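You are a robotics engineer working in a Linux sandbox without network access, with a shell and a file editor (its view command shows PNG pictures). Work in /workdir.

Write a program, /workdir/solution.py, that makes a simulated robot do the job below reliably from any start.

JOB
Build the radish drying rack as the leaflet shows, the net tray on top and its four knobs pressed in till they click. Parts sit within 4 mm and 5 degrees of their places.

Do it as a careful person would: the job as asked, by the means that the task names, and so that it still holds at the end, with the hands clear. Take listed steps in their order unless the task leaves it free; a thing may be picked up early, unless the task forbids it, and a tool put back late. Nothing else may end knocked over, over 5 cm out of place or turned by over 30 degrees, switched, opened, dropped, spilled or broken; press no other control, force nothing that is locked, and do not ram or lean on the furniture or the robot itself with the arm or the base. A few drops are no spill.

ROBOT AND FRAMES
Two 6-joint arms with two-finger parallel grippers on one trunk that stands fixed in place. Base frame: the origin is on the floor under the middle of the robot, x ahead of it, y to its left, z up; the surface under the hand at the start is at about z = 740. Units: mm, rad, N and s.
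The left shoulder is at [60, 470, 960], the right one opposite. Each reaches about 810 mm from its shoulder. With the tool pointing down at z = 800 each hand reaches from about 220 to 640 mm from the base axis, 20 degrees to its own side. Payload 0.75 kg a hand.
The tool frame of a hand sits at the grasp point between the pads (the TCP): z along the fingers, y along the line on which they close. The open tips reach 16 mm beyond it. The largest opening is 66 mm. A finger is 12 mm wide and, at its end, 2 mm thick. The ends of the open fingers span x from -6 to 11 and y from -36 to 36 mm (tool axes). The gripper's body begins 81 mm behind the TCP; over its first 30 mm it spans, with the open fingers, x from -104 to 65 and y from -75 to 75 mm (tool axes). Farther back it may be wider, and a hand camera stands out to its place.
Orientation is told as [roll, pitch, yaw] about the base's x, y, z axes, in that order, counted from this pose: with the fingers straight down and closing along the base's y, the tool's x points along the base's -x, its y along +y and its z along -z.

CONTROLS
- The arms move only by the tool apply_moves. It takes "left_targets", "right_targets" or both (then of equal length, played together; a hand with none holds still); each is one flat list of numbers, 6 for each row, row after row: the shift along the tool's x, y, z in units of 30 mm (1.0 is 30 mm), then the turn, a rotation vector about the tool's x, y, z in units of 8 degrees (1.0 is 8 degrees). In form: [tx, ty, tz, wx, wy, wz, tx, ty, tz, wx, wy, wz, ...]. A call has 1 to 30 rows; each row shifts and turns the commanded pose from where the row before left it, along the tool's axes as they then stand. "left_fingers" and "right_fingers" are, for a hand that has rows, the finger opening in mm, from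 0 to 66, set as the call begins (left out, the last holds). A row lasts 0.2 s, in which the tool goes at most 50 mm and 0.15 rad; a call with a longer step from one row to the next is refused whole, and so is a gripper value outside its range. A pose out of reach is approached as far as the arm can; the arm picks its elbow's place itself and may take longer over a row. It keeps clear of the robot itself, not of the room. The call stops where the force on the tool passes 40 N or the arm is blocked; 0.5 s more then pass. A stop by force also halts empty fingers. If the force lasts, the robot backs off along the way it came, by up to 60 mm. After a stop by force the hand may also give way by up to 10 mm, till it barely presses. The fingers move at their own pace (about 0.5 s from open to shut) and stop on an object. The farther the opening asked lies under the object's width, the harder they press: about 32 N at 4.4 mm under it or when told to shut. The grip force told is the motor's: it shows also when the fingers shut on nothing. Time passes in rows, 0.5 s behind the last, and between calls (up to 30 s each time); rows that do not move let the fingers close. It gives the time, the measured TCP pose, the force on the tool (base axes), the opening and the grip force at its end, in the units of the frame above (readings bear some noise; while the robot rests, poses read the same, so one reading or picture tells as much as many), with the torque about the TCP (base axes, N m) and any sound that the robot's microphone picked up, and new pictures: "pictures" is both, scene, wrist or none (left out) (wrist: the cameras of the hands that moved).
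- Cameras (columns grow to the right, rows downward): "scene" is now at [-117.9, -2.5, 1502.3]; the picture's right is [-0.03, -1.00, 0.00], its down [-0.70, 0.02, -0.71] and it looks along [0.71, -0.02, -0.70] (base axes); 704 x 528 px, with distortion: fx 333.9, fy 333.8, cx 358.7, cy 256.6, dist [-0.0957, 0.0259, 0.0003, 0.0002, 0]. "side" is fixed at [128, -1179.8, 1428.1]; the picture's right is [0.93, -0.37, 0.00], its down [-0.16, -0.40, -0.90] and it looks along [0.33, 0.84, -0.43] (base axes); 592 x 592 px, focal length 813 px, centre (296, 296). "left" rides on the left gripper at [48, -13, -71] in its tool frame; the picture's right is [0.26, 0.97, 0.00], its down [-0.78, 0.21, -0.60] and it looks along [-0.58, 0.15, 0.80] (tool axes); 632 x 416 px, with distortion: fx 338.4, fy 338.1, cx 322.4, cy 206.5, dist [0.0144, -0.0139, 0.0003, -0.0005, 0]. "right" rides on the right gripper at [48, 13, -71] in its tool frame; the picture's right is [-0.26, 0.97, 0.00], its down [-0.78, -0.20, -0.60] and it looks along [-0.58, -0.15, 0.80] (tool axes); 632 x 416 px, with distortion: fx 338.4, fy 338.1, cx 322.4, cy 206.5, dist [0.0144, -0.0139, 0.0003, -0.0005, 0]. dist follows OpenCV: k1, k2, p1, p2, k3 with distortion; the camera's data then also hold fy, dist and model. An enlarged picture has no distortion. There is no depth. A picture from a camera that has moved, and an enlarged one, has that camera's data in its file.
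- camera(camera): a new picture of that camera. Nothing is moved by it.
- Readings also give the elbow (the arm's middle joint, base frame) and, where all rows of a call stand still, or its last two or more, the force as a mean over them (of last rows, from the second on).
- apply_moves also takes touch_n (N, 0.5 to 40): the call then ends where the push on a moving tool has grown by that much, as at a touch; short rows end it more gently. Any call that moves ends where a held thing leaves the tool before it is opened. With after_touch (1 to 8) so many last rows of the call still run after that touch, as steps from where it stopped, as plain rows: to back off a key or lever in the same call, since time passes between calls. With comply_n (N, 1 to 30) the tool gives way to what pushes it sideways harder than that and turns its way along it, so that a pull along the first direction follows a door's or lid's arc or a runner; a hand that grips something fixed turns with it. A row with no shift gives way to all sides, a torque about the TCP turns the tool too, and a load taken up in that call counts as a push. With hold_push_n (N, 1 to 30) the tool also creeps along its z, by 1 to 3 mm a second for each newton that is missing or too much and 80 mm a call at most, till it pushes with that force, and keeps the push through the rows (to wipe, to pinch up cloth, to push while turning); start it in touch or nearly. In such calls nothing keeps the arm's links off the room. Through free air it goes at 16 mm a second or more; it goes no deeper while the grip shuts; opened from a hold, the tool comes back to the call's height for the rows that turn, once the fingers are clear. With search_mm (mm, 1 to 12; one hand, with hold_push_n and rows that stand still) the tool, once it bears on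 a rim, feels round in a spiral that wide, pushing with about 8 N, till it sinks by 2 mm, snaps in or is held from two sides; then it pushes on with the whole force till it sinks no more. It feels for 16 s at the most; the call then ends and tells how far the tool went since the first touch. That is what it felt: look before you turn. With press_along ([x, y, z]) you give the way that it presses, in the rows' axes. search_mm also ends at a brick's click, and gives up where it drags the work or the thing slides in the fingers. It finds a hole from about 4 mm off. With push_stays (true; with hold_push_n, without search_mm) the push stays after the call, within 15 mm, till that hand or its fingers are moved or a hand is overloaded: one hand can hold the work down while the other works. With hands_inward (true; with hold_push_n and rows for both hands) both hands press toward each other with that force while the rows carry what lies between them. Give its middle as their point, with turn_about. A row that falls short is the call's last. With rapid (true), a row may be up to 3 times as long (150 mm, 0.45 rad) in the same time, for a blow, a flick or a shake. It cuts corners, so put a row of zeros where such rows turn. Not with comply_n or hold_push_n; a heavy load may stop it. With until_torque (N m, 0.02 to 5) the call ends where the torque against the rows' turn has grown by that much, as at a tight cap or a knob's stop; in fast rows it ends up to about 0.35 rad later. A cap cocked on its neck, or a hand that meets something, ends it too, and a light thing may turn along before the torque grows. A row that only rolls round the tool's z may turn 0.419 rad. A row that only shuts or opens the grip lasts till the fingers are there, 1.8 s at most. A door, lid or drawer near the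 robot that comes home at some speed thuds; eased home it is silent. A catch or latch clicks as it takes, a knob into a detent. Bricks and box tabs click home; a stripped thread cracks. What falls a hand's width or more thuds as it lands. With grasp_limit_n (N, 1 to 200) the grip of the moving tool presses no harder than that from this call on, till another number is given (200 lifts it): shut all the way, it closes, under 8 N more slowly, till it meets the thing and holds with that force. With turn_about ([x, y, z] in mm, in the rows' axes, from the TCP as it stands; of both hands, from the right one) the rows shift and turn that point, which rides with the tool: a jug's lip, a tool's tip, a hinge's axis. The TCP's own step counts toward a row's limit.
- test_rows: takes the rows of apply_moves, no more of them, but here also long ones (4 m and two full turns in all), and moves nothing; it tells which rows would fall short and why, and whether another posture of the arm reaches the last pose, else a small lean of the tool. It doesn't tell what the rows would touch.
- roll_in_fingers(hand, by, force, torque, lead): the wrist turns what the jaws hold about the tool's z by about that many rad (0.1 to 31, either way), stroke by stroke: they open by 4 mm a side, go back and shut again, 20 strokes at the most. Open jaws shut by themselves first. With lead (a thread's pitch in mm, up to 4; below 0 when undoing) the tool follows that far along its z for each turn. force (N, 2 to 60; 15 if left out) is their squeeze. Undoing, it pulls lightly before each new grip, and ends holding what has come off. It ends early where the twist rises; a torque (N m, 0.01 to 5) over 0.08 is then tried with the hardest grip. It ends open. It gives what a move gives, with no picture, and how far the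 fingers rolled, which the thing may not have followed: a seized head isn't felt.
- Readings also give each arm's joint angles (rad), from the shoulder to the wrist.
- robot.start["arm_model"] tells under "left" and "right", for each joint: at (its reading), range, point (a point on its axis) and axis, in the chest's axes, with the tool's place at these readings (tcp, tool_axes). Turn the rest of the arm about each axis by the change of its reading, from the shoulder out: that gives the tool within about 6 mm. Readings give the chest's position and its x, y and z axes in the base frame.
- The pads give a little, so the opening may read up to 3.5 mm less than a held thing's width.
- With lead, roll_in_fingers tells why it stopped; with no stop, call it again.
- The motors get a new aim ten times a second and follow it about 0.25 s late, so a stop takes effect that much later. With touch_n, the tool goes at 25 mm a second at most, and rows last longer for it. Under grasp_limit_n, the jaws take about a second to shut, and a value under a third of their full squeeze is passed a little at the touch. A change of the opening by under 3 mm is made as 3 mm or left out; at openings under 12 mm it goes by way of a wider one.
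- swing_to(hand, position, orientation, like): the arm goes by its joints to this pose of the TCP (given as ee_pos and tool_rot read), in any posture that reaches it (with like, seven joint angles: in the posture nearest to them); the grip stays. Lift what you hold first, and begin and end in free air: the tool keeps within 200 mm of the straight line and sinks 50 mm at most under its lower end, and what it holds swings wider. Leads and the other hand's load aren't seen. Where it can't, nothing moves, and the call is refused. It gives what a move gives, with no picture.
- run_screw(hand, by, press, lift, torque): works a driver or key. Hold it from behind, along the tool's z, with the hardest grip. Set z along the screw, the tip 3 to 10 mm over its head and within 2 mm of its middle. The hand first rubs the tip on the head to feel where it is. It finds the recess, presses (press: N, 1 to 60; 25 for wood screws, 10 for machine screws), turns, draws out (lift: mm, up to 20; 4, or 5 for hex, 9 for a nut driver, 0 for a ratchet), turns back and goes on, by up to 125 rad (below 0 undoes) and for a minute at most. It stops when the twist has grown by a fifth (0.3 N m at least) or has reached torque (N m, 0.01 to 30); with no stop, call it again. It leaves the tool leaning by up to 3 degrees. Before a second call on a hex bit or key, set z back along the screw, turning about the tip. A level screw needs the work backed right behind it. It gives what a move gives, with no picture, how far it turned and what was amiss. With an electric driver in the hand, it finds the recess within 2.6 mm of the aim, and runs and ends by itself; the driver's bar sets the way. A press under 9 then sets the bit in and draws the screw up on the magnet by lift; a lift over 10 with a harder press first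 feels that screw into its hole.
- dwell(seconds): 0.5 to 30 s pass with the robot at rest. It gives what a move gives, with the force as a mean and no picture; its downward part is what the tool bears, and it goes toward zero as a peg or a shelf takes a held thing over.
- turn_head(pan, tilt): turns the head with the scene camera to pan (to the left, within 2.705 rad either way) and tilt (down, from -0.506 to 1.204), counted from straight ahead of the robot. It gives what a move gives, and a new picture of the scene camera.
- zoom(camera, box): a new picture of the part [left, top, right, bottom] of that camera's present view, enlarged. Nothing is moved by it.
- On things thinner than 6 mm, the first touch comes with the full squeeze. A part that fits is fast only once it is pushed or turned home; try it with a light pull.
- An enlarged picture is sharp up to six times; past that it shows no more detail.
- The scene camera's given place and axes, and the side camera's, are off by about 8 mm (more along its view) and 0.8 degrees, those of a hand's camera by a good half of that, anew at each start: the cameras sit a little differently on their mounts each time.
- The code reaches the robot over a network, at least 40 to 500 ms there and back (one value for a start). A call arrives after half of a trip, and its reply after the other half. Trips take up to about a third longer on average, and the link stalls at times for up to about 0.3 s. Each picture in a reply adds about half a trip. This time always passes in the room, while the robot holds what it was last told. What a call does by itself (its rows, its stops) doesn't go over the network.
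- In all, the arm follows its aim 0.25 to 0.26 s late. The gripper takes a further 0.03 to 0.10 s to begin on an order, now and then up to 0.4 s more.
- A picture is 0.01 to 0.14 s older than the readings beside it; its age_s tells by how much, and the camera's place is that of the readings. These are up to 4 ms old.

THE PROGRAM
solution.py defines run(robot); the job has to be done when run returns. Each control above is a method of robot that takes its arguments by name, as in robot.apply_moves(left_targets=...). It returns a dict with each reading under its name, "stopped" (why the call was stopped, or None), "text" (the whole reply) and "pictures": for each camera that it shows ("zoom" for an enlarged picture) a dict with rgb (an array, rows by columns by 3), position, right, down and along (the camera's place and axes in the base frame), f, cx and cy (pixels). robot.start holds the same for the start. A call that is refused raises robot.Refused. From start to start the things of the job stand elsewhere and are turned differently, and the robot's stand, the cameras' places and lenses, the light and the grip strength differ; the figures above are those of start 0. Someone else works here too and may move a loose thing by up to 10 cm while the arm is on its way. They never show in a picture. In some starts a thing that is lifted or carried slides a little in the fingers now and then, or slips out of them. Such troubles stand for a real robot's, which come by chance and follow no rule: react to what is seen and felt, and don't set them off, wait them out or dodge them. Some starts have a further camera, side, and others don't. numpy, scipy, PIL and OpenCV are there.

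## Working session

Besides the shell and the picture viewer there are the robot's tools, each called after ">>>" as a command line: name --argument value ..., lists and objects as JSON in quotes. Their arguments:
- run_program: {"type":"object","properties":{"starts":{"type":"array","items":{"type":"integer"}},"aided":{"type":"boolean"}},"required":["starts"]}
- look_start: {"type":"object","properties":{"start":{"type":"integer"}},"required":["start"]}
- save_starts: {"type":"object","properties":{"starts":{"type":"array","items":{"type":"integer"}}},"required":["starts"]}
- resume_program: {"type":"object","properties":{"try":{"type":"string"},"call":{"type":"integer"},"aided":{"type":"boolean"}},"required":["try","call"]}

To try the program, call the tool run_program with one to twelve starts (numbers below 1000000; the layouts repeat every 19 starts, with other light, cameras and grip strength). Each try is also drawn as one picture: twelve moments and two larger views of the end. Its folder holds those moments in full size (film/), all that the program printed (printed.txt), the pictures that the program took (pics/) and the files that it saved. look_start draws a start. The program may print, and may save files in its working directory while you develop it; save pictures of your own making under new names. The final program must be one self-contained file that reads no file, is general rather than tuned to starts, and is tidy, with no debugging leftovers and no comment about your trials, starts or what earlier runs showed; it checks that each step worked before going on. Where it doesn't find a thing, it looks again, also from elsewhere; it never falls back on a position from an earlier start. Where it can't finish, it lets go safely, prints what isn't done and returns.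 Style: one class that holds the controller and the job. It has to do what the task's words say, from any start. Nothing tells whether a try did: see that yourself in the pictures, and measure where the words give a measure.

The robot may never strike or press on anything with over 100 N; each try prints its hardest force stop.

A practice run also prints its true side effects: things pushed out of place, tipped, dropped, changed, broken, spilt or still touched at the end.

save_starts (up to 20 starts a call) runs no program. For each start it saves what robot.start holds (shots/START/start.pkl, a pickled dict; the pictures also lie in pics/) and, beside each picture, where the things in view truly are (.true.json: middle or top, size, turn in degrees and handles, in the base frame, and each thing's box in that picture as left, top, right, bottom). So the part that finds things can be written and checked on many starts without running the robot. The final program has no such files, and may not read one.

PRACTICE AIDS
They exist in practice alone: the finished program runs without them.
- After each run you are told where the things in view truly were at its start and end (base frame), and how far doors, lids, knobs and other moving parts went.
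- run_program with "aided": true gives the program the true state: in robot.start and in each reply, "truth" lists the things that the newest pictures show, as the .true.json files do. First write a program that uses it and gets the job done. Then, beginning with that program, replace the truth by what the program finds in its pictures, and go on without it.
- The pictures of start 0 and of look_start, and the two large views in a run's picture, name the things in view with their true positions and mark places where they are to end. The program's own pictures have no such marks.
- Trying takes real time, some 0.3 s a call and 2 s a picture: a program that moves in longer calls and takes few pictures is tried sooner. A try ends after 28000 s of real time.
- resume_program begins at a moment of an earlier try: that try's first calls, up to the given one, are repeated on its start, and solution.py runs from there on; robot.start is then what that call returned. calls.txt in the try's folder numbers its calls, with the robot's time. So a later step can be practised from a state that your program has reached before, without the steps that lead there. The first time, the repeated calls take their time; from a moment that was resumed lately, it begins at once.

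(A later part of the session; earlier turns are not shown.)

```bash
cd /workdir && wc -l src/*.py && cat src/h_job.py | head -520
```

```text
   19 src/0_head.py
  105 src/a_geometry.py
  125 src/b_shapes.py
  243 src/c_vision.py
  135 src/d_parts.py
  206 src/dd_search.py
  166 src/e_arms.py
   80 src/f_room.py
  184 src/g_plans.py
  682 src/h_job.py
 1945 total
# ---------------------------------------------------------------- the job

STEPS = [("drip tray", "drip tray"), ("lower posts", "post"), ("slatted tray", "slatted tray"),
         ("upper posts", "post"), ("net tray", "net tray"), ("knobs", "knob")]  # name, kind of part
PATIENCE = 5  # troubles in a row
WORKTOP = [(x, y, TABLE_Z) for x in (190, 800) for y in (-760, 760)] + [(600, 0, 1000)]
SITES = [pose((x, y, TABLE_Z), about_z(turn)) for x in range(440, 561, 20) for y in range(-260, 261, 15)
         for turn in np.radians(np.arange(0, 180, 15))]
LOOKOUTS = [(520, 330, -1.4), (330, 200, -0.3), (330, 420, 0.3), (560, 260, -0.7)]  # x, y, heading on the left side
TRAY_LOOKOUTS = [(20, 190, 0, 0, 0), (-110, 150, 0, 28, 0), (-20, 170, 0, 15, 80), (0, 190, 0, 30, 160),
                 (-20, 170, 0, 15, -80), (-40, 170, 1.3, 25, 0), (-40, 170, -1.3, 25, 0)]  # ahead, up, turn, tilt, roll
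RESISTANCE = 6.5  # N; a larger upward force tells that the hand or its load rests on something
LEANS = {"post": 0.9, "knob": 2.0} | dict.fromkeys(TRAYS, 1.5)  # degrees; let go leaning more, a part may jump out
KNOB_PROUD = 2.3  # a knob that has not clicked stands this much above its seat


class RackBuilder:
    """Drives both arms and builds the rack. A step that goes wrong raises RuntimeError."""

    def __init__(self, robot):
        self.robot = robot
        self.arms = [make_arm("left"), make_arm("right")]
        self.head, self.head_picture = frame(np.eye(4)), None
        self.lens = frame(np.eye(4), self.head)
        self.things, self.fence, self.table = [], np.zeros((0, 3)), None
        self.awkward, self.clicked, self.snapped = [], set(), False
        self.site, self.surveyed, self.calibrated = None, False, False
        self.step, self.setbacks = 0, 0
        self.read(robot.start)
        for arm in self.arms:
            arm.aim = arm.q.copy()

    # ------------------------------------------------------------ moving

    def read(self, reply):
        heard = str(reply.get("heard", ""))
        self.snapped |= "snap" in heard
        self.surveyed &= "thud" not in heard
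        for arm in self.arms:
            turn = Rotation.from_euler("xyz", reply[f"{arm.name}_tool_rot"]).as_matrix() @ TOOL_DOWN
            arm.q = backward(pose(reply[f"{arm.name}_ee_pos"] - arm.shoulder, turn))
            arm.width = reply[f"{arm.name}_gripper_width"]
            arm.force = np.array(reply[f"{arm.name}_ft_force"])
            arm.hand.T = hand_pose(arm, arm.q)
            for side, finger in zip((-1, 1), arm.fingers):
                finger.T = pose((0, side * arm.width / 2, 0))

    def send(self, arm, aims, opening=None, **options):
        """Takes the commanded pose through these joint aims."""
        aims = [q for a, b in zip([arm.aim] + aims, aims) for q in joint_line(a, b, 48, eased=False)]
        if opening is not None:
            options[f"{arm.name}_fingers"] = opening
        for first in range(0, len(aims), 30):
            batch = aims[first:first + 30]
            options[f"{arm.name}_targets"] = rows_between([arm.aim] + batch).ravel().tolist()
            reply = self.robot.apply_moves(**options)
            self.read(reply)
            halted = reply["stopped"] or "out of reach" in reply["text"]
            arm.aim = arm.q.copy() if halted else batch[-1]
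            if halted:
                arm.way, arm.sag = np.zeros(6), np.zeros(6)
            if arm.held and arm.width < WIDTHS[arm.held.kind] / 2:
                self.things.remove(arm.held)
                lost, arm.held = arm.held, None
                raise RuntimeError(f"the {lost.kind} slipped out of the {arm.name} hand")
            if halted:
                raise RuntimeError(f"the {arm.name} arm stopped: {reply['stopped'] or 'out of reach'}")
        return reply

    def drive(self, arm, path, **options):
        """Moves the joints along a path through free air, each aimed ahead by its friction."""
        q, aims = arm.q, []
        for goal in path:
            arm.way = np.where(np.abs(goal - q) > 1e-4, np.sign(goal - q), arm.way)
            q = goal
            aims.append(aim_for(arm, q))
        self.send(arm, aims, **options)
        arm.sag += 0.5 * (q - arm.q)

    def slide(self, arm, point, goal, step=5.0, height_weight=1.0):
        """Takes a point of the hand straight to goal. The command only shifts, as small turns get lost."""
        start, first = carry(arm.hand.T, point), arm.q
        q, aims = arm.q, [arm.aim]
        count = int(np.linalg.norm(goal - start) / step) + 1
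        for place in np.linspace(start, goal, count + 1)[1:]:
            aim = backward(shifted(forward(aims[-1]), shift_for(arm, q, arm.way, point, place, height_weight)))
            if aim is None:
                raise RuntimeError(f"the {arm.name} arm cannot reach")
            aim = aims[-1] + wrap(aim - aims[-1])
            moved, arm.way = give_way(arm.way, aim - aims[-1], friction(arm, q))
            q = q + moved
            aims.append(aim)
        self.send(arm, aims[1:])
        unforeseen = (np.abs(q - first) < 1e-4) & (np.abs(arm.q - first) > 0.002)
        arm.way = np.where(unforeseen, np.sign(arm.q - first), arm.way)

    def settle(self, arm, point, goal, height=1.5, tries=5):
        """Brings a point of the hand onto goal, in height to within height; gives how far it stays above."""
        for _ in range(tries):
            miss = goal - carry(arm.hand.T, point)
            if np.hypot(*miss[:2]) < 0.7 and abs(miss[2]) < height or miss[2] < 0 and arm.force[2] > RESISTANCE:
                break
            self.slide(arm, point, goal, 12, 0.7 / height)
        return (carry(arm.hand.T, point) - goal)[2]

    def lift(self, arm, point, by):
        """Raises a point of the hand straight up, the first part of the way with care."""
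        start = carry(arm.hand.T, point)
        for height in (5, 11, by, by):
            if carry(arm.hand.T, point)[2] < start[2] + height - 3:
                self.slide(arm, point, start + height * UP, 4)

    def square_up(self, arm, T, tolerance):
        """Turns the hand to T, first a little aside so that the last turn is large enough to be followed."""
        for _ in range(4):
            miss = rotation_vector(T[:3, :3] @ arm.hand.T[:3, :3].T)
            if np.linalg.norm(miss / np.radians(tolerance)) < 1:
                break
            goal = self.reach(arm, T)
            arm.sag += arm.aim - aim_for(arm, arm.q)
            self.drive(arm, [goal + (0, -0.004, 0, 0, 0.03, 0), goal])

    def reach(self, arm, T):
        q = joints_for(arm, T)
        if q is None:
            raise RuntimeError(f"the {arm.name} arm cannot reach")
        return q

    def points(self, *left_out):
        return obstacles([thing for thing in self.things if thing not in left_out], self.fence)

    def travel(self, arm, T, **options):
        """Takes the hand to T, clear of everything."""
        arm.slack = np.eye(4)
        path = route(arm, self.reach(arm, T), self.points(arm.held))
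        if path is None:
            raise RuntimeError(f"there is no free way for the {arm.name} arm")
        self.drive(arm, path, **options)

    def visit(self, arm, T):
        """Takes the empty hand to a lookout; tells whether there was room for it."""
        q = joints_for(arm, T, 0.05)
        if q is None or clearance(arm, q, self.points(), 66) < SAFE_GAP + 5:
            return False
        self.travel(arm, T, opening=66)
        return True

    def set_fingers(self, arm, opening):
        self.send(arm, [arm.aim] * 2, opening=opening)

    def park(self, *arms):
        """Takes the arms out of each other's way and out of the head's view."""
        for arm in arms:
            T = pose((330, 640 * arm.side, 1060), leaning(0.56 * arm.side, 0))
            if arm.held:
                T = hand_pose(arm, raised(arm, np.r_[0.56 * arm.side, arm.q[1:]], 1060, 0))
            if np.linalg.norm(place_of(arm.hand) - T[:3, 3]) < 40:
                continue
            if route(arm, self.reach(arm, T), self.points(arm.held)) is None:
                self.drive(arm, joint_line(arm.q, raised(arm, arm.q, place_of(arm.hand)[2] + 70, 0), 15))
            self.travel(arm, T)

    def make_way(self, arm):
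        self.park(*(other for other in self.arms if other is not arm))

    # ------------------------------------------------------------ seeing

    def hand_view(self, arm):
        return make_view(self.send(arm, [arm.aim], pictures="wrist")["pictures"][arm.name], arm.camera)

    def head_view(self, points, lens):
        """A sharp view of the region round the points, put together from enlarged pictures."""
        picture = self.head_picture
        local = carry(inverse(self.head.T), points)
        pixels = picture["f"] * local[:, :2] / local[:, 2:] + (picture["cx"], picture["cy"])
        (left, top), (right, bottom) = np.clip([pixels.min(0) - 6, pixels.max(0) + 6], 0, picture["rgb"].shape[1::-1])
        cuts = np.linspace(left, right, int(0.7 * (right - left) / (bottom - top)) + 2)
        boxes = [(max(left, a - 4), top, min(right, b + 4), bottom) for a, b in zip(cuts, cuts[1:])]
        tiles = [self.robot.zoom(camera="scene", box=[int(v) for v in box])["pictures"]["zoom"] for box in boxes]
        return make_view(stitch(tiles), lens)

    def turn_head(self, pan):
        self.head_picture = self.robot.turn_head(pan=pan, tilt=0.85)["pictures"]["scene"]
        self.head.T = camera_pose(self.head_picture)

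    def calibrate_head(self):
        """Finds how the scene camera sits on its mount from the trays, which lie flat and are of known size."""
        self.turn_head(0.0)
        self.lens.T = np.eye(4)
        view, trays = balance(self.head_view(WORKTOP, self.lens)), []
        table = table_cells(view)[1]
        for kind in TRAYS[::-1]:
            tray = part(kind, seek_tray(view, trays, table, kind, 0))
            if agreement(fit([view], [tray], [(tray, spread(6, (1, 1, 3)))])[0])[0] > 0.55:
                trays.append(part(kind, pose((*tray.T[:2, 3], TABLE_Z), about_z(bearing(tray.T[:, 0])))))
        for _ in range(2):
            fit([view], trays, [(self.lens, spread(8, 0.8))] + [(t, leeway(t, 15, 3)) for t in trays], search=False)

    def missing(self, kind):
        return COUNTS[kind] - len(of_kind(self.things, kind))

    def gather(self, view, hands):
        """Adds the posts and knobs that lie about in a view, as far as any are missing."""
        for kind in ("knob", "post"):
            for _ in range(self.missing(kind)):
                self.things += find_stray(view, self.things + hands, self.table, kind)

    def survey(self):
        """Finds all parts anew, and what else stands on the table."""
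        self.park(*self.arms)
        held = [arm.held for arm in self.arms if arm.held]
        for pan in (0.0, 0.15, -0.15):
            self.turn_head(pan)
            view = balance(self.head_view(WORKTOP, self.lens))
            bare, table = table_cells(view)
            things = find_kit(view, table, [kind for kind in TRAYS if not of_kind(held, kind)])
            lacking = [kind for kind in TRAYS + ["board"] if len(of_kind(things + held, kind)) < COUNTS[kind]]
            if not lacking:
                break
        else:
            raise RuntimeError(f"the {lacking[0]} is not to be seen")
        foreign = clutter(view, things, bare)
        self.things, self.table, self.fence = things + held, table & ~foreign, fence_round(foreign)
        self.gather(view, [])
        if not held:
            self.search_closely()
        self.awkward = [thing for thing in of_kind(self.things, "post", "knob") if thing.parent is None]
        self.surveyed = True

    def search_closely(self):
        """Looks with the hand cameras, from several sides, for posts and knobs that the head cannot see."""
        for arm, (x, y, heading) in itertools.product(self.arms, LOOKOUTS):
            if self.calibrated and (self.missing("post") > 0 or self.missing("knob") > 0):
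                self.make_way(arm)
                if self.visit(arm, pose((x, y * arm.side, 1050), leaning(heading * arm.side, 0))):
                    view = self.hand_view(arm)
                    fit([view], self.things + arm.fingers, [(arm.hand, spread(3, 0.6))], wanted=self.things)
                    self.gather(balance(view), arm.fingers)

    def calibrate_arm(self, arm, tray):
        """Finds where the camera sits on the hand, and the arm's errors, from pictures of a tray."""
        arm.sightings, arm.errors = [], np.zeros(18)
        heading = bearing(place_of(tray) - arm.shoulder)
        near = max(0.0, np.linalg.norm((place_of(tray) - arm.shoulder)[:2]) - 500)
        for ahead, height, turn, tilt, roll in TRAY_LOOKOUTS:
            place = place_of(tray) + about_z(heading) @ (ahead - near, 0, height)
            if not self.visit(arm, pose(place, leaning(heading + turn, tilt, roll))):
                continue
            view = self.hand_view(arm)
            if not arm.sightings:
                for doubt in (spread((3, 3, 6), 0.4), spread(1, 0.3)):
                    fit([view], arm.fingers, [(arm.camera, doubt)])
            doubt = spread(*((14, 3.5), (8, 2.5), (5, 1.5))[min(len(arm.sightings), 2)])
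            groups, left = fit([view], self.things + arm.fingers, [(arm.hand, doubt)], wanted=self.things)
            share, count = agreement(groups)
            if share > 0.7 and count > 60:
                arm.sightings.append((arm.q, arm.hand.T, left[0] + spread(0.5, 0.12)))
                learn_errors(arm)
            arm.hand.T = hand_pose(arm, arm.q)

    def calibrate(self):
        """Calibrates the head, then each arm over its nearest tray; again if that was moved meanwhile."""
        self.park(*self.arms)
        self.calibrate_head()
        self.survey()
        arms = self.arms
        for _ in range(3):
            trays = [min(of_kind(self.things, *TRAYS), key=lambda t: np.linalg.norm(place_of(t) - arm.shoulder))
                     for arm in arms]
            for arm, tray in zip(arms, trays):
                self.make_way(arm)
                self.calibrate_arm(arm, tray)
            self.survey()
            arms = [arm for arm, tray in zip(arms, trays) if len(arm.sightings) < 4
                    or np.linalg.norm(place_of(of_kind(self.things, tray.kind)[0]) - place_of(tray)) > 3]
            if not arms:
                self.calibrated = True
                return self.search_closely()
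        raise RuntimeError(f"the {arms[0].name} arm could not be calibrated")

    def check_hold(self, arm, view):
        """Sees how the load sits in the fingers; it may have slid or turned between them."""
        thing, hold, results = arm.held, arm.held.T, []
        for handicap, doubt in ((0, spread(2, 2)), (0.06, spread((7, 1.5, 7), (2, 12, 2)))):
            thing.parent, thing.T = frame(np.eye(4), arm.hand), hold
            groups, _ = fit([view], self.things + arm.fingers, [(thing.parent, doubt)], wanted=[thing])
            attach(thing, arm.hand)
            results.append((agreement(groups)[0] - handicap, thing.T))
        thing.T = max(results, key=lambda result: result[0])[1]

    def look(self, arm, target, play=1.0):
        """Corrects from fresh pictures where the hand, its load and a target are; play scales the target's own doubt."""
        views = [self.hand_view(arm)]
        if arm.held:
            self.check_hold(arm, views[0])
        if target is None:
            return
        root = lineage(target)[-1]
        group = family(self.things, root)
        wanted, free = list(group), [(arm.hand, spread(1.5, 0.4)), (root, leeway(root, 5, 2))]
        if target is not root:
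            free.append((target, play * spread((0.6, 0.6, 0.4), (0.4, 0.4, 0.3) if target.kind in TRAYS else (1.5, 1.5, 0))))
        if arm.held and arm.held.kind in TRAYS:
            lens = frame(np.eye(4), self.lens)
            views.append(self.head_view(skins([target, arm.held]), lens))
            wanted.append(arm.held)
            free += [(lens, spread(2, 0.1)), (arm.held, spread(0.5, 0.3))]
        groups, _ = fit(views, self.things + arm.fingers + [arm.body], free, wanted)
        if agreement(groups, group)[0] < 0.5 or agreement(groups, [target])[0] < 0.4:
            raise RuntimeError(f"the {target.kind} is not where it was")
        arm.slack = inverse(modelled_pose(arm, arm.q, arm.errors)) @ arm.hand.T

    # ------------------------------------------------------------ handling

    def plan(self, thing, goal):
        for arm in self.arms:
            arm.slack = np.eye(4)
        points = self.points(thing)
        return best_move(takings(self.arms, thing, points), goal, points, min(1.0, 0.4 * self.setbacks))

    def seize(self, arm, thing, hold):
        """Grips a thing so that it has the pose hold in the hand."""
        self.travel(arm, world(thing) @ inverse(hold) @ pose(-BACK_OFF * UP), opening=opening_for(part(thing.kind, hold)))
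        self.look(arm, thing)
        T = world(thing) @ inverse(hold)
        self.square_up(arm, T @ pose((5 - BACK_OFF) * UP), 1.2)
        self.slide(arm, TCP, carry(T, -20 * UP), 10)
        self.slide(arm, TCP, T[:3, 3] + 2 * UP, 7)
        self.settle(arm, TCP, T[:3, 3], 1.0, 3)
        self.set_fingers(arm, 0)
        if not -3.5 < arm.width - WIDTHS[thing.kind] < 1.5 + 11 * abs(hold[1, 2]):
            raise RuntimeError(f"the {arm.name} hand did not get hold of the {thing.kind}")
        thing.origin, arm.held, self.snapped = world(thing), thing, False
        self.awkward = [other for other in self.awkward if other is not thing]
        attach(thing, arm.hand)

    def release(self, arm, seat, T):
        """Lets go of the load, which then has the pose T in the frame of seat, and draws the hand back."""
        thing, arm.held = arm.held, None
        if thing:
            opening, thing.parent, thing.T = opening_for(thing), seat, T
            self.set_fingers(arm, opening)
            self.slide(arm, TCP, carry(arm.hand.T, -BACK_OFF * UP), 10)

    def lower(self, arm, seat, goal, lean):
        """Brings the load gently down to goal in the seat's frame; tells whether it sits there within lean degrees."""
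        thing = arm.held

        def target(height):
            return shifted(world(frame(goal, seat)), height * UP)

        def sink(height, *limits):
            return self.settle(arm, carry(thing.T, foot(thing)), carry(target(height), foot(thing)), *limits)

        def upright():
            return angle_between(world(thing)[:3, 2], target(0)[:3, 2]) < lean

        sink(HOVER, 4.0, 2)
        self.square_up(arm, target(HOVER) @ inverse(thing.T), (0.5, 0.5, 0.25) if thing.kind in TRAYS else 0.5)
        self.slide(arm, carry(thing.T, foot(thing)), carry(target(17), foot(thing)), 4)
        sink(15)
        if seat is None:
            for height in (9, 5, 2.5, 0, -2.5):
                if sink(height, 0.8, 3) > 1.2 and height < 9:
                    break
            return True
        self.look(arm, seat)
        if not upright():
            return False
        sink(15)
        if not all(sink(height, 0.8, 3) < 2.5 and arm.force[2] < RESISTANCE for height in (9, 6, 3)):
            return False
        sink(0.5, 0.8, 1)
        if sink(-1.0, 0.8, 2) > 3.2:
            return False
        self.look(arm, seat)
        if thing.kind == "post":
            thing.T = inverse(arm.hand.T) @ in_socket(world(thing), target(0))
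        return upright() and (world(thing) - target(0))[2, 3] < 2

    def draw_out(self, arm, seat, goal):
        """Lifts the load straight up till it is clear of its seat."""
        if arm.held:
            height = (world(arm.held) - world(frame(goal, seat)))[2, 3]
            self.lift(arm, carry(arm.held.T, foot(arm.held)), HOVER - height)

    def leave(self, arm, seat, goal):
        """Leaves the load at goal, a pose in the frame of seat (None: on the table), and checks that it sits there."""
        thing = arm.held
        for attempt in range(6):
            arm.slack, hold = np.eye(4), thing.T
            lean, whim = LEANS[thing.kind] * (1 + 0.09 * attempt), 0.7 * (self.setbacks + attempt // 2)
            T = best_leaving(arm, thing.kind, hold, world(frame(goal, seat)), self.points(thing), whim)[1]
            if T is None:
                raise RuntimeError(f"the {thing.kind} cannot be set down as it is held")
            goal = inverse(world(frame(np.eye(4), seat))) @ T @ hold
            self.travel(arm, shifted(T, HOVER * UP))
            self.look(arm, seat)
            seated = False
            try:
                seated = angle_between(hold[:3, 2], thing.T[:3, 2]) < 5 and self.lower(arm, seat, goal, lean)
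            finally:
                if not seated:
                    self.draw_out(arm, seat, goal)
            if seated:
                break
        else:
            raise RuntimeError(f"the {thing.kind} does not go into its place")
        self.release(arm, seat, goal)
        self.look(arm, thing, 4.0)
        off = inverse(goal) @ thing.T
        if seat and (np.linalg.norm(off[:3, 3]) > 3 or angle_between(off[:3, 2], UP) > (2 if thing.kind in TRAYS else 4)):
            attach(thing, None)

    def move(self, plan, seat, goal):
        if plan.cost == np.inf:
            raise RuntimeError("a part cannot be brought to its place")
        arm, thing = plan.arm, plan.thing
        self.make_way(arm)
        if not arm.held:
            self.seize(arm, thing, plan.hold)
            self.lift(arm, carry(thing.T, foot(thing)), HOVER)
            self.look(arm, None)
        self.leave(arm, seat, goal)

    def press(self, knob):
        """Presses a knob down with the shut fingers, ever harder, till it clicks."""
        points, options = self.points(knob), []
        for arm, tilt in itertools.product(self.arms, range(0, 57, 8)):
            arm.slack = np.eye(4)
            top = carry(world(knob), KNOB_HEAD * UP)
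            poses = [pose(top) @ spin @ pose(turn=leaning(0, tilt)) @ pose(-FINGERTIP) for spin in SPINS]
            cost, T = best_station(arm, poses, points, None, 0.7 * self.setbacks)
            options.append((cost + tilt / 25 + np.linalg.norm(place_of(arm.hand) - top) / 2000, arm, T))
        _, arm, T = min(options, key=lambda option: option[0])
        if T is None:
            raise RuntimeError("a knob cannot be reached from above")
        self.make_way(arm)
        self.travel(arm, shifted(T, HOVER * UP), opening=30)
        self.look(arm, knob, 2.0)
        self.set_fingers(arm, 0)
        top = carry(world(knob), KNOB_HEAD * UP)
        self.slide(arm, FINGERTIP, top + 5 * UP, 4)
        self.settle(arm, FINGERTIP, top + 2 * UP, 1.0)
        aims, motion, trim = [arm.aim], jacobian(arm.q), np.zeros(3)
        for push in np.arange(4, 52, 3.5):
            aims.append(aims[0] - push * motion[2] / STIFFNESS + np.linalg.inv(motion)[:, :3] @ trim)
            self.send(arm, aims[-1:])
            trim += 0.7 * (top - carry(arm.hand.T, FINGERTIP)) * (1, 1, 0)
            if self.snapped or arm.force[2] > 35.5:
                break
        self.send(arm, aims[::-1])
        self.lift(arm, FINGERTIP, HOVER)
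        if not self.snapped:
            raise RuntimeError("a knob does not click")
        self.snapped = False

    # ------------------------------------------------------------ building

    def loose(self, kind):
        """The parts of a kind that are not in the rack: one that is in a hand, or else all."""
        held = of_kind([arm.held for arm in self.arms if arm.held], kind)
        return held or [thing for thing in of_kind(self.things, kind) if lineage(thing)[-1].kind != TRAYS[0]]

    def choose_site(self, base, knob_cost):
        """A pose for the rack that both arms reach well, if possible where its base stands now."""
        knobs, trays = self.loose("knob"), of_kind(self.things, *TRAYS)
        around = np.r_[self.fence, skins(of_kind(self.things, "board", *TRAYS[1:]))]
        around = around[np.unique(np.round(around[:, :2] / 6), axis=0, return_index=True)[1]]
        options = [(0.0, base.T)] + [(1.5, T) for T in SITES]
        options = [(cost + site_cost(self.arms, T, around), T) for cost, T in options]
        ways = {tray.kind: takings(self.arms, tray, self.points(tray, *knobs)) for tray in trays}
        points, best = self.points(*knobs, *trays), (np.inf, None)
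        for cost, T in sorted(options, key=lambda option: option[0]):
            if cost >= best[0]:
                break
            track = sweep(base.T, T, 20)
            cost += sum(knob_cost for knob in knobs if in_the_way(track, skins([knob]), 12))
            if cost >= best[0] or in_the_way(track, around, 8):
                continue
            for more in building_costs(self.arms, T, {k: ways[k] for k in TRAYS[T is base.T:]}, points):
                cost += max(0, more - 3)
                if cost >= best[0]:
                    break
            else:
                best = (cost, T)
        if best[1] is None:
            raise RuntimeError("there is no room for the rack")
        return best[1]

    def free_spots(self, thing, later):
        """Spots on the table for a thing: in reach, in view and clear of the present and the later things."""
        others, eye = [other for other in self.things + later if other is not thing], place_of(self.lens)
        spots = PLAN[::5, ::5][~grown(~self.table, 50)[::5, ::5]]
        room = KDTree(obstacles(others, self.fence)[:, :2]).query(spots)[0]
        spots = np.c_[spots, np.full(len(spots), TABLE_Z)]
        seen = cast(others, eye, unit(spots + 10 * UP - eye))[3] < 0
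        reach = np.min([np.linalg.norm((spots - arm.shoulder)[:, :2], axis=1) for arm in self.arms], axis=0)
        order = np.abs(reach - 400) / 100 + 100 / (room + 1) + np.linalg.norm(spots - place_of(thing), axis=1) / 400
        spots = [spots[k] for k in np.argsort(order) if room[k] > 45 and seen[k] and reach[k] < 620]
        while spots:
            yield spots[0]
            spots = [spot for spot in spots if np.linalg.norm(spot - spots[0]) > 90]

    def lay_aside(self, thing, goals, later, cost):
        """Lays a post or knob where it can be taken to a goal at less than this cost, among the later things."""
        now, then = self.points(thing), obstacles([other for other in later if other is not thing], self.fence)
        ways = takings(self.arms, thing, now, makeshift=True)
        for T in (T for spot in self.free_spots(thing, later) for T in resting_poses(thing.kind, spot)):
            plan = best_move(ways, T, now)
            onward = takings(self.arms, part(thing.kind, T), then) if plan.cost < np.inf else []
            if any(best_move(onward, goal, then).cost < cost for goal in goals):
                self.move(plan, None, T)
                return True
        return False

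    def put_back(self, arm):
        """Leaves a hand's load out of the way: a post in a board, a tray where it was, or else on a free spot."""
        thing, points = arm.held, self.points(arm.held)
        spots, posts = list(self.free_spots(thing, [])), skins(of_kind(self.things, "post"))
```

```bash
cd /workdir && sed -n 520,700p src/h_job.py && cat dev/dbg.py dev/w.py && cat runs/054*/dbg.txt | head -30
```

```text
        spots, posts = list(self.free_spots(thing, [])), skins(of_kind(self.things, "post"))
        poses = [T for spot in spots for T in resting_poses(thing.kind, spot)]
        poses += [set_down(thing.kind, pose(spot) @ spin @ pose(turn=world(thing)[:3, :3]))
                  for spot in spots for spin in SPINS[::3]]
        if thing.kind in TRAYS:
            poses = [T for T in [thing.origin] + poses if gap_around(T, points) > 3]
        options = [(None, T) for T in poses]
        if thing.kind == "post" and self.setbacks <= PATIENCE:
            options[:0] = [(board, pose(hole)) for board in of_kind(self.things, "board") for hole in HOLES
                           if np.linalg.norm(posts - carry(world(board), hole), axis=1).min() > 20]
        for seat, goal in options:
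            if best_leaving(arm, thing.kind, thing.T, world(frame(goal, seat)), points)[0] < np.inf:
                return self.leave(arm, seat, goal)
        raise RuntimeError(f"there is no place to put the {thing.kind} down")

    def clear_site(self):
        """Lays aside one knob or stray post that the rack would cover, hide or put out of reach; tells if it did."""
        base, eye = of_kind(self.things, TRAYS[0])[0], place_of(self.lens)
        track = [part(TRAYS[0], T) for T in sweep(base.T, self.site, 40)[1:-1]]
        for thing in list(self.awkward):
            built = rack(self.site, len(TRAYS) - (thing.kind == "post"))
            later = built + track + of_kind(self.things, "board", "knob")
            goals = [world(built[-1]) @ pose(corner) for corner in CORNERS]
            points = obstacles([other for other in later if other is not thing], self.fence)
            hidden = cast(built, eye, unit(place_of(thing) - eye)[None])[3][0] >= 0
            ways = [] if hidden else takings(self.arms, thing, points)
            if any(best_move(ways, goal, points).cost < FAIR_COST + 1 for goal in goals):
                self.awkward.remove(thing)
            elif self.lay_aside(thing, goals, later, FAIR_COST):
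                return True
        return False

    def set_base(self, base):
        """Slides the drip tray to where the rack can be built; at full reach it is too heavy to lift."""
        self.site = self.choose_site(base, np.inf)
        if self.site is base.T:
            return
        points = self.points(base)
        plan = best_slide(takings(self.arms, base, points), self.site, points)
        if plan.cost == np.inf:
            raise RuntimeError("the drip tray cannot be brought to its place")
        arm, self.surveyed = plan.arm, False
        self.make_way(arm)
        self.seize(arm, base, plan.hold)
        try:
            track = [T @ inverse(base.T) for T in sweep(world(base), self.site, 7)]
            self.drive(arm, [self.reach(arm, shifted(T, 3 * UP)) for T in track])
            self.settle(arm, TCP, track[-1][:3, 3], 1.5, 2)
        finally:
            self.release(arm, None, pose((*place_of(base)[:2], TABLE_Z), about_z(bearing(world(base)[:, 0]))))

    def delay(self, thing, shoulder):
        """Orders posts or knobs: stray ones first, then those that bar the way to a knob, then the nearest."""
        barring = any(np.linalg.norm(place_of(other) - place_of(thing)) < 130 for other in self.awkward)
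        return np.linalg.norm(place_of(thing) - shoulder) + 1000 * (thing.parent is not None) - 150 * barring

    def fill_corner(self, tray, corners):
        """Puts a post or knob into one of these corners of a tray, or lays one ready for that."""
        kind, options = fastener(tray), []
        for corner in corners:
            goal = pose(corner + KNOB_PROUD * (kind == "knob") * UP)
            shoulder = self.arms[not any(corner is left for left in ordered_corners(tray)[:2])].shoulder
            for thing in sorted(self.loose(kind), key=lambda t: self.delay(t, shoulder)):
                plan = self.plan(thing, world(tray) @ goal)
                if plan.cost < FAIR_COST:
                    return self.move(plan, tray, goal)
                options.append((plan, goal))
        if not options:
            raise RuntimeError(f"a {kind} is not to be found")
        plan, goal = min(options, key=lambda option: option[0].cost)
        for thing in self.loose(kind) if plan.cost > FAIR_COST + 3 else []:
            if self.lay_aside(thing, [world(tray) @ pose(c) for c in corners], self.things, min(plan.cost - 2, 2 * FAIR_COST)):
                return
        self.move(plan, tray, goal)

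    def stack(self, below):
        """Sets the next tray on the four posts."""
        tray = self.loose(TRAYS[TRAYS.index(below.kind) + 1])[0]
        self.move(self.plan(tray, world(below) @ pose(TIER * UP)), below, pose(TIER * UP))
        self.surveyed &= tray.parent is None

    def fasten(self, tray, seats):
        """Presses the next knob that stands in the top tray; tells whether one was waiting."""
        self.clicked &= {k for k, knob in enumerate(seats) if knob}
        for k, knob in enumerate(seats):
            if knob and k not in self.clicked:
                self.press(knob)
                self.clicked.add(k)
                self.surveyed &= len(self.clicked) < len(seats)
                return True
        return False

    def advance(self):
        """Does the next thing that the leaflet asks for; tells whether anything was left to do."""
        if not self.calibrated:
            self.calibrate()
        if not self.surveyed:
            self.survey()
        base = of_kind(self.things, TRAYS[0])[0]
        built, top = family(self.things, base), top_tray(self.things, base)
        tier, corners = TRAYS.index(top.kind), ordered_corners(top)
        seats = [standing_in(built, top, corner) for corner in corners]
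        empty = [corner for corner, thing in zip(corners, seats) if not thing]
        if len(built) == 1 and (self.site is None or not same_stand(self.site, world(base))):
            self.site = self.choose_site(base, 0.3)
        settled = len(built) > 1 or same_stand(self.site, world(base))
        self.site = world(base) if settled else self.site
        self.step = min(1 + 2 * tier + (not empty), len(STEPS) - 1) if settled else 0
        due = STEPS[self.step][1]
        for arm in self.arms:
            if arm.held:
                if arm.held.kind != due or not empty and due == "knob" or self.setbacks > PATIENCE - 2:
                    self.put_back(arm)
                    return True
                break
        else:
            if self.fasten(top, seats) if due == "knob" else self.clear_site():
                return True
        if not settled:
            self.set_base(base)
        elif empty:
            self.fill_corner(top, empty)
            self.surveyed &= len(empty) > 1 or due == "knob"
        elif due in TRAYS:
            self.stack(top)
        else:
            return False
        return True

    def get_clear(self):
        """Opens the empty hands and takes the arms away."""
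        for arm in self.arms:
            if not arm.held and arm.width < 27:
                self.set_fingers(arm, 40)
        self.park(*self.arms)

    def work(self):
        """Builds the rack; after each trouble it looks at everything again."""
        trouble = "it takes too many steps"
        for _ in range(70):
            try:
                if self.setbacks and not self.surveyed:
                    self.get_clear()
                if not self.advance():
                    print("The rack is built and its four knobs have clicked.")
                    return
                self.setbacks = 0
            except (RuntimeError, self.robot.Refused) as error:
                self.surveyed, self.setbacks = False, self.setbacks + 1
                if self.setbacks > PATIENCE:
                    trouble = error
                    break
        for arm in self.arms * 2:
            with contextlib.suppress(RuntimeError, self.robot.Refused):
                if arm.held:
                    self.put_back(arm)
        with contextlib.suppress(RuntimeError, self.robot.Refused):
            self.get_clear()
        print(f"Not done: {', '.join(name for name, _ in STEPS[self.step:])} ({trouble}).")


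def run(robot):
    RackBuilder(robot).work()
import pickle,time,traceback
np.set_printoptions(precision=1,suppress=True,linewidth=200)
def deg(x): return np.round(np.r_[x[:3],np.degrees(x[3:])],2)
class Log:
    def __init__(s,robot): s.robot=robot;s.log=[('start',{},robot.start)];s.start=robot.start;s.Refused=robot.Refused;s.truth=robot.start.get('truth');s.t=0
    def __getattr__(s,n):
        def f(**k):
            r=getattr(s.robot,n)(**k);s.log.append((n,k,r))
            if r.get('truth'): s.truth=r['truth']
            s.t=r.get('t',s.t)
            return r
        return f
    def save(s): pickle.dump(s.log,open('log.pkl','wb'))
LOG=open('dbg.txt','w')
def say(*a,**k):
    print(*a,*[f'{n}={np.round(v,2) if not isinstance(v,str) else v}' for n,v in k.items()],file=LOG,flush=True)
def draw(view,groups,scale=1.5):
    im=cv2.resize(view.rgb.clip(0,255).astype(np.uint8),None,fx=scale,fy=scale,interpolation=cv2.INTER_CUBIC)
    for g in groups:
        if g.view is not view: continue
        ok=(g.weight>0)&(np.abs(edge_gaps(g))<1.3) if hasattr(g,'weight') else np.ones(len(g.points),bool)
        for p,o in zip(edge_pixels(g),ok):
            cv2.circle(im,tuple(int(x) for x in np.round(((p+.5)*scale-.5)*16)),14,(0,255,0) if o else (255,0,255),-1,cv2.LINE_AA,4)
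    return im
def _note(self,tag,view=None,groups=(),**k):
    n=len(self.robot.log)-1
    say(f'[{n} {self.robot.t:.0f}s] {tag}',**k)
    if view is not None: cv2.imwrite(f'fit_{n:03d}_{tag.replace(" ","_")}.jpg',draw(view,groups)[...,::-1])
RackBuilder.note=_note
_fit=fit;LAST={}
def fit(views,things,free,wanted=None,search=True):
    g,l=_fit(views,things,free,wanted,search);LAST.update(views=views,groups=g,left=l);return g,l
def _n(s): return f'[{len(s.robot.log)-1} {s.robot.t:.0f}s]'
def _pic(s,tag):
    for k,v in enumerate(LAST.get('views',[])):
        cv2.imwrite(f'fit_{len(s.robot.log)-1:04d}_{tag.replace(" ","_")}{k or ""}.jpg',draw(v,LAST['groups'],1.5 if v.size[0]<800 else 1)[...,::-1],[1,80])
def _r(v): return ' '.join(f'{x:.1f}' for x in v)
class X(RackBuilder):
    def advance(s):
        try: return super().advance()
        except (RuntimeError,s.robot.Refused) as e:
            tb=traceback.extract_tb(e.__traceback__)
            say(_n(s),'!!!',e,'<','<'.join(f.name for f in tb[::-1][:7]));s.errs=getattr(s,'errs',[])+[f'{len(s.robot.log)-1}:{e}'];raise
    def read(s,r):
        super().read(r)
        if r.get('heard') and hasattr(s.robot,'log'): say(_n(s),'HEARD',r['heard'])
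    def survey(s):
        try: super().survey()
        finally:
            say(_n(s),'survey',str({k:s.missing(k) for k in COUNTS if s.missing(k)}),'; '.join(f'{t.kind} {place_of(t)[0]:.0f},{place_of(t)[1]:.0f},{place_of(t)[2]-740:.0f}' for t in s.things if t.parent is None),'built',len(family(s.things,of_kind(s.things,TRAYS[0])[0])) if s.things else 0)
    def calibrate_arm(s,arm,tray):
        super().calibrate_arm(arm,tray)
        res=[deg(untwist(inverse(modelled_pose(arm,q,arm.errors))@T)) for q,T,_ in arm.sightings]
        say(_n(s),'calibrated',arm.name,len(res),'res',_r(np.abs(res).max(0)) if res else '','err',_r(np.degrees(arm.errors[:6])),'|',_r(deg(arm.errors[6:12])))
    def check_hold(s,arm,view):
        t=arm.held;h=t.T
        try: super().check_hold(arm,view)
        finally: s._h=f' hold {_r(deg(untwist(t.T@inverse(h))))} a={agreement(LAST["groups"])[0]:.2f}/{agreement(LAST["groups"])[1]}'
    def look(s,arm,target,play=1.0):
        H=arm.hand.T;W=world(target) if target else None;s._h=''
        try: super().look(arm,target,play)
        finally:
            g=LAST['groups'];rel=''
            if target:
                d=carry(inverse(arm.hand.T),place_of(target))-carry(inverse(H),W[:3,3])
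                rel=f'{target.kind} rel {_r(arm.hand.T[:3,:3]@d)} moved {_r(place_of(target)-W[:3,3])} a={agreement(g,[target])[0]:.2f}/{agreement(g,[target])[1]} all={agreement(g)[0]:.2f}/{agreement(g)[1]}'
            say(_n(s),'  look',arm.name[0],rel,s._h);_pic(s,target.kind if target else 'hold')
    def move(s,plan,seat,goal):
        if plan.cost<np.inf: say(_n(s),'MOVE',plan.thing.kind,_r(place_of(plan.thing)),'->',_r(world(frame(goal,seat))[:3,3]),plan.arm.name,f'cost {plan.cost:.1f} tilt-in-hand {angle_between(plan.hold[:3,2],-UP):.0f}')
        super().move(plan,seat,goal)
    def set_base(s,b):
        say(_n(s),'BASE',_r(place_of(b)),f'{np.degrees(bearing(b.T[:,0])):.0f}')
        try: super().set_base(b)
        finally: say(_n(s),'  site',_r(s.site[:3,3]),f'{np.degrees(bearing(s.site[:,0])):.0f}','got',_r(place_of(b)),f'{np.degrees(bearing(world(b)[:,0])):.0f}')
    def put_back(s,arm):
        say(_n(s),'PUT BACK',arm.held.kind);super().put_back(arm)
    def lift(s,arm,point,by):
        n=len(s.robot.log);p=carry(arm.hand.T,point);super().lift(arm,point,by)
        say(_n(s),f'    lift n={len(s.robot.log)-n}',_r(carry(arm.hand.T,point)-p),'F',_r(arm.force))
    def set_fingers(s,arm,o):
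        super().set_fingers(arm,o)
        if not o: say(_n(s),'  grip',f'{arm.width:.1f}')
    def settle(s,arm,point,goal,*a):
        n=len(s.robot.log);r=super().settle(arm,point,goal,*a)
        say(_n(s),f'    settle z={goal[2]-740:.1f} n={len(s.robot.log)-n} off',_r(carry(arm.hand.T,point)-goal),'F',_r(arm.force));return r
    def square_up(s,arm,T,tol):
        n=len(s.robot.log);super().square_up(arm,T,tol)
        say(_n(s),f'    square n={len(s.robot.log)-n} off',_r(np.degrees(rotation_vector(T[:3,:3]@arm.hand.T[:3,:3].T))))
    def lower(s,arm,seat,goal,lean):
        r=super().lower(arm,seat,goal,lean);say(_n(s),'  lower',bool(r),_r(deg(untwist(inverse(world(frame(goal,seat)))@world(arm.held)))));return r
    def leave(s,arm,seat,goal):
        t=arm.held;super().leave(arm,seat,goal)
        if seat: say(_n(s),'  left','OK' if t.parent is seat else 'NOT SEATED',_r(carry(inverse(world(seat)),place_of(t))),f'tilt {angle_between(world(t)[:3,2],world(seat)[:3,2]):.1f}')
    def press(s,k):
        say(_n(s),'PRESS',_r(place_of(k)),f'z0={k.T[2,3]:.1f}')
        try: super().press(k)
        finally: say(_n(s),'  pressed',f'F {max(r[a.name+"_ft_force"][2] for _,_,r in s.robot.log[-9:] if "t" in r and "left_ft_force" in r for a in s.arms):.1f}')
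def run(robot):
    rb=Log(robot);x=X(rb);t0=time.process_time()
    try: x.work()
    except Exception: say(traceback.format_exc());print(traceback.format_exc())
    finally:
        print(f'{len(rb.log)} calls {rb.t:.0f}s cpu {time.process_time()-t0:.0f}',*getattr(x,'errs',[]),sep=' | ')
        for _,_,r in rb.log[1:]:
            for p in r.get('pictures',{}).values(): p['rgb']=cv2.imencode('.png',p['rgb'])[1]
        rb.save()
[8 748s]   look r slatted tray rel -1.0 -1.2 -0.2 moved -1.2 -1.4 -0.1 a=0.91/270 all=0.85/551 
Traceback (most recent call last):
  File "solution.py", line 2092, in run
    before=sig(s);n0=len(rb.log);s.info='';y0=tr(s,carry(world(post),29*UP))['yaw']
                                              ~~~~~~~~~~~~~~~~~~~~~~~~~~~~~~^^^^^^^
TypeError: 'NoneType' object is not subscriptable
```

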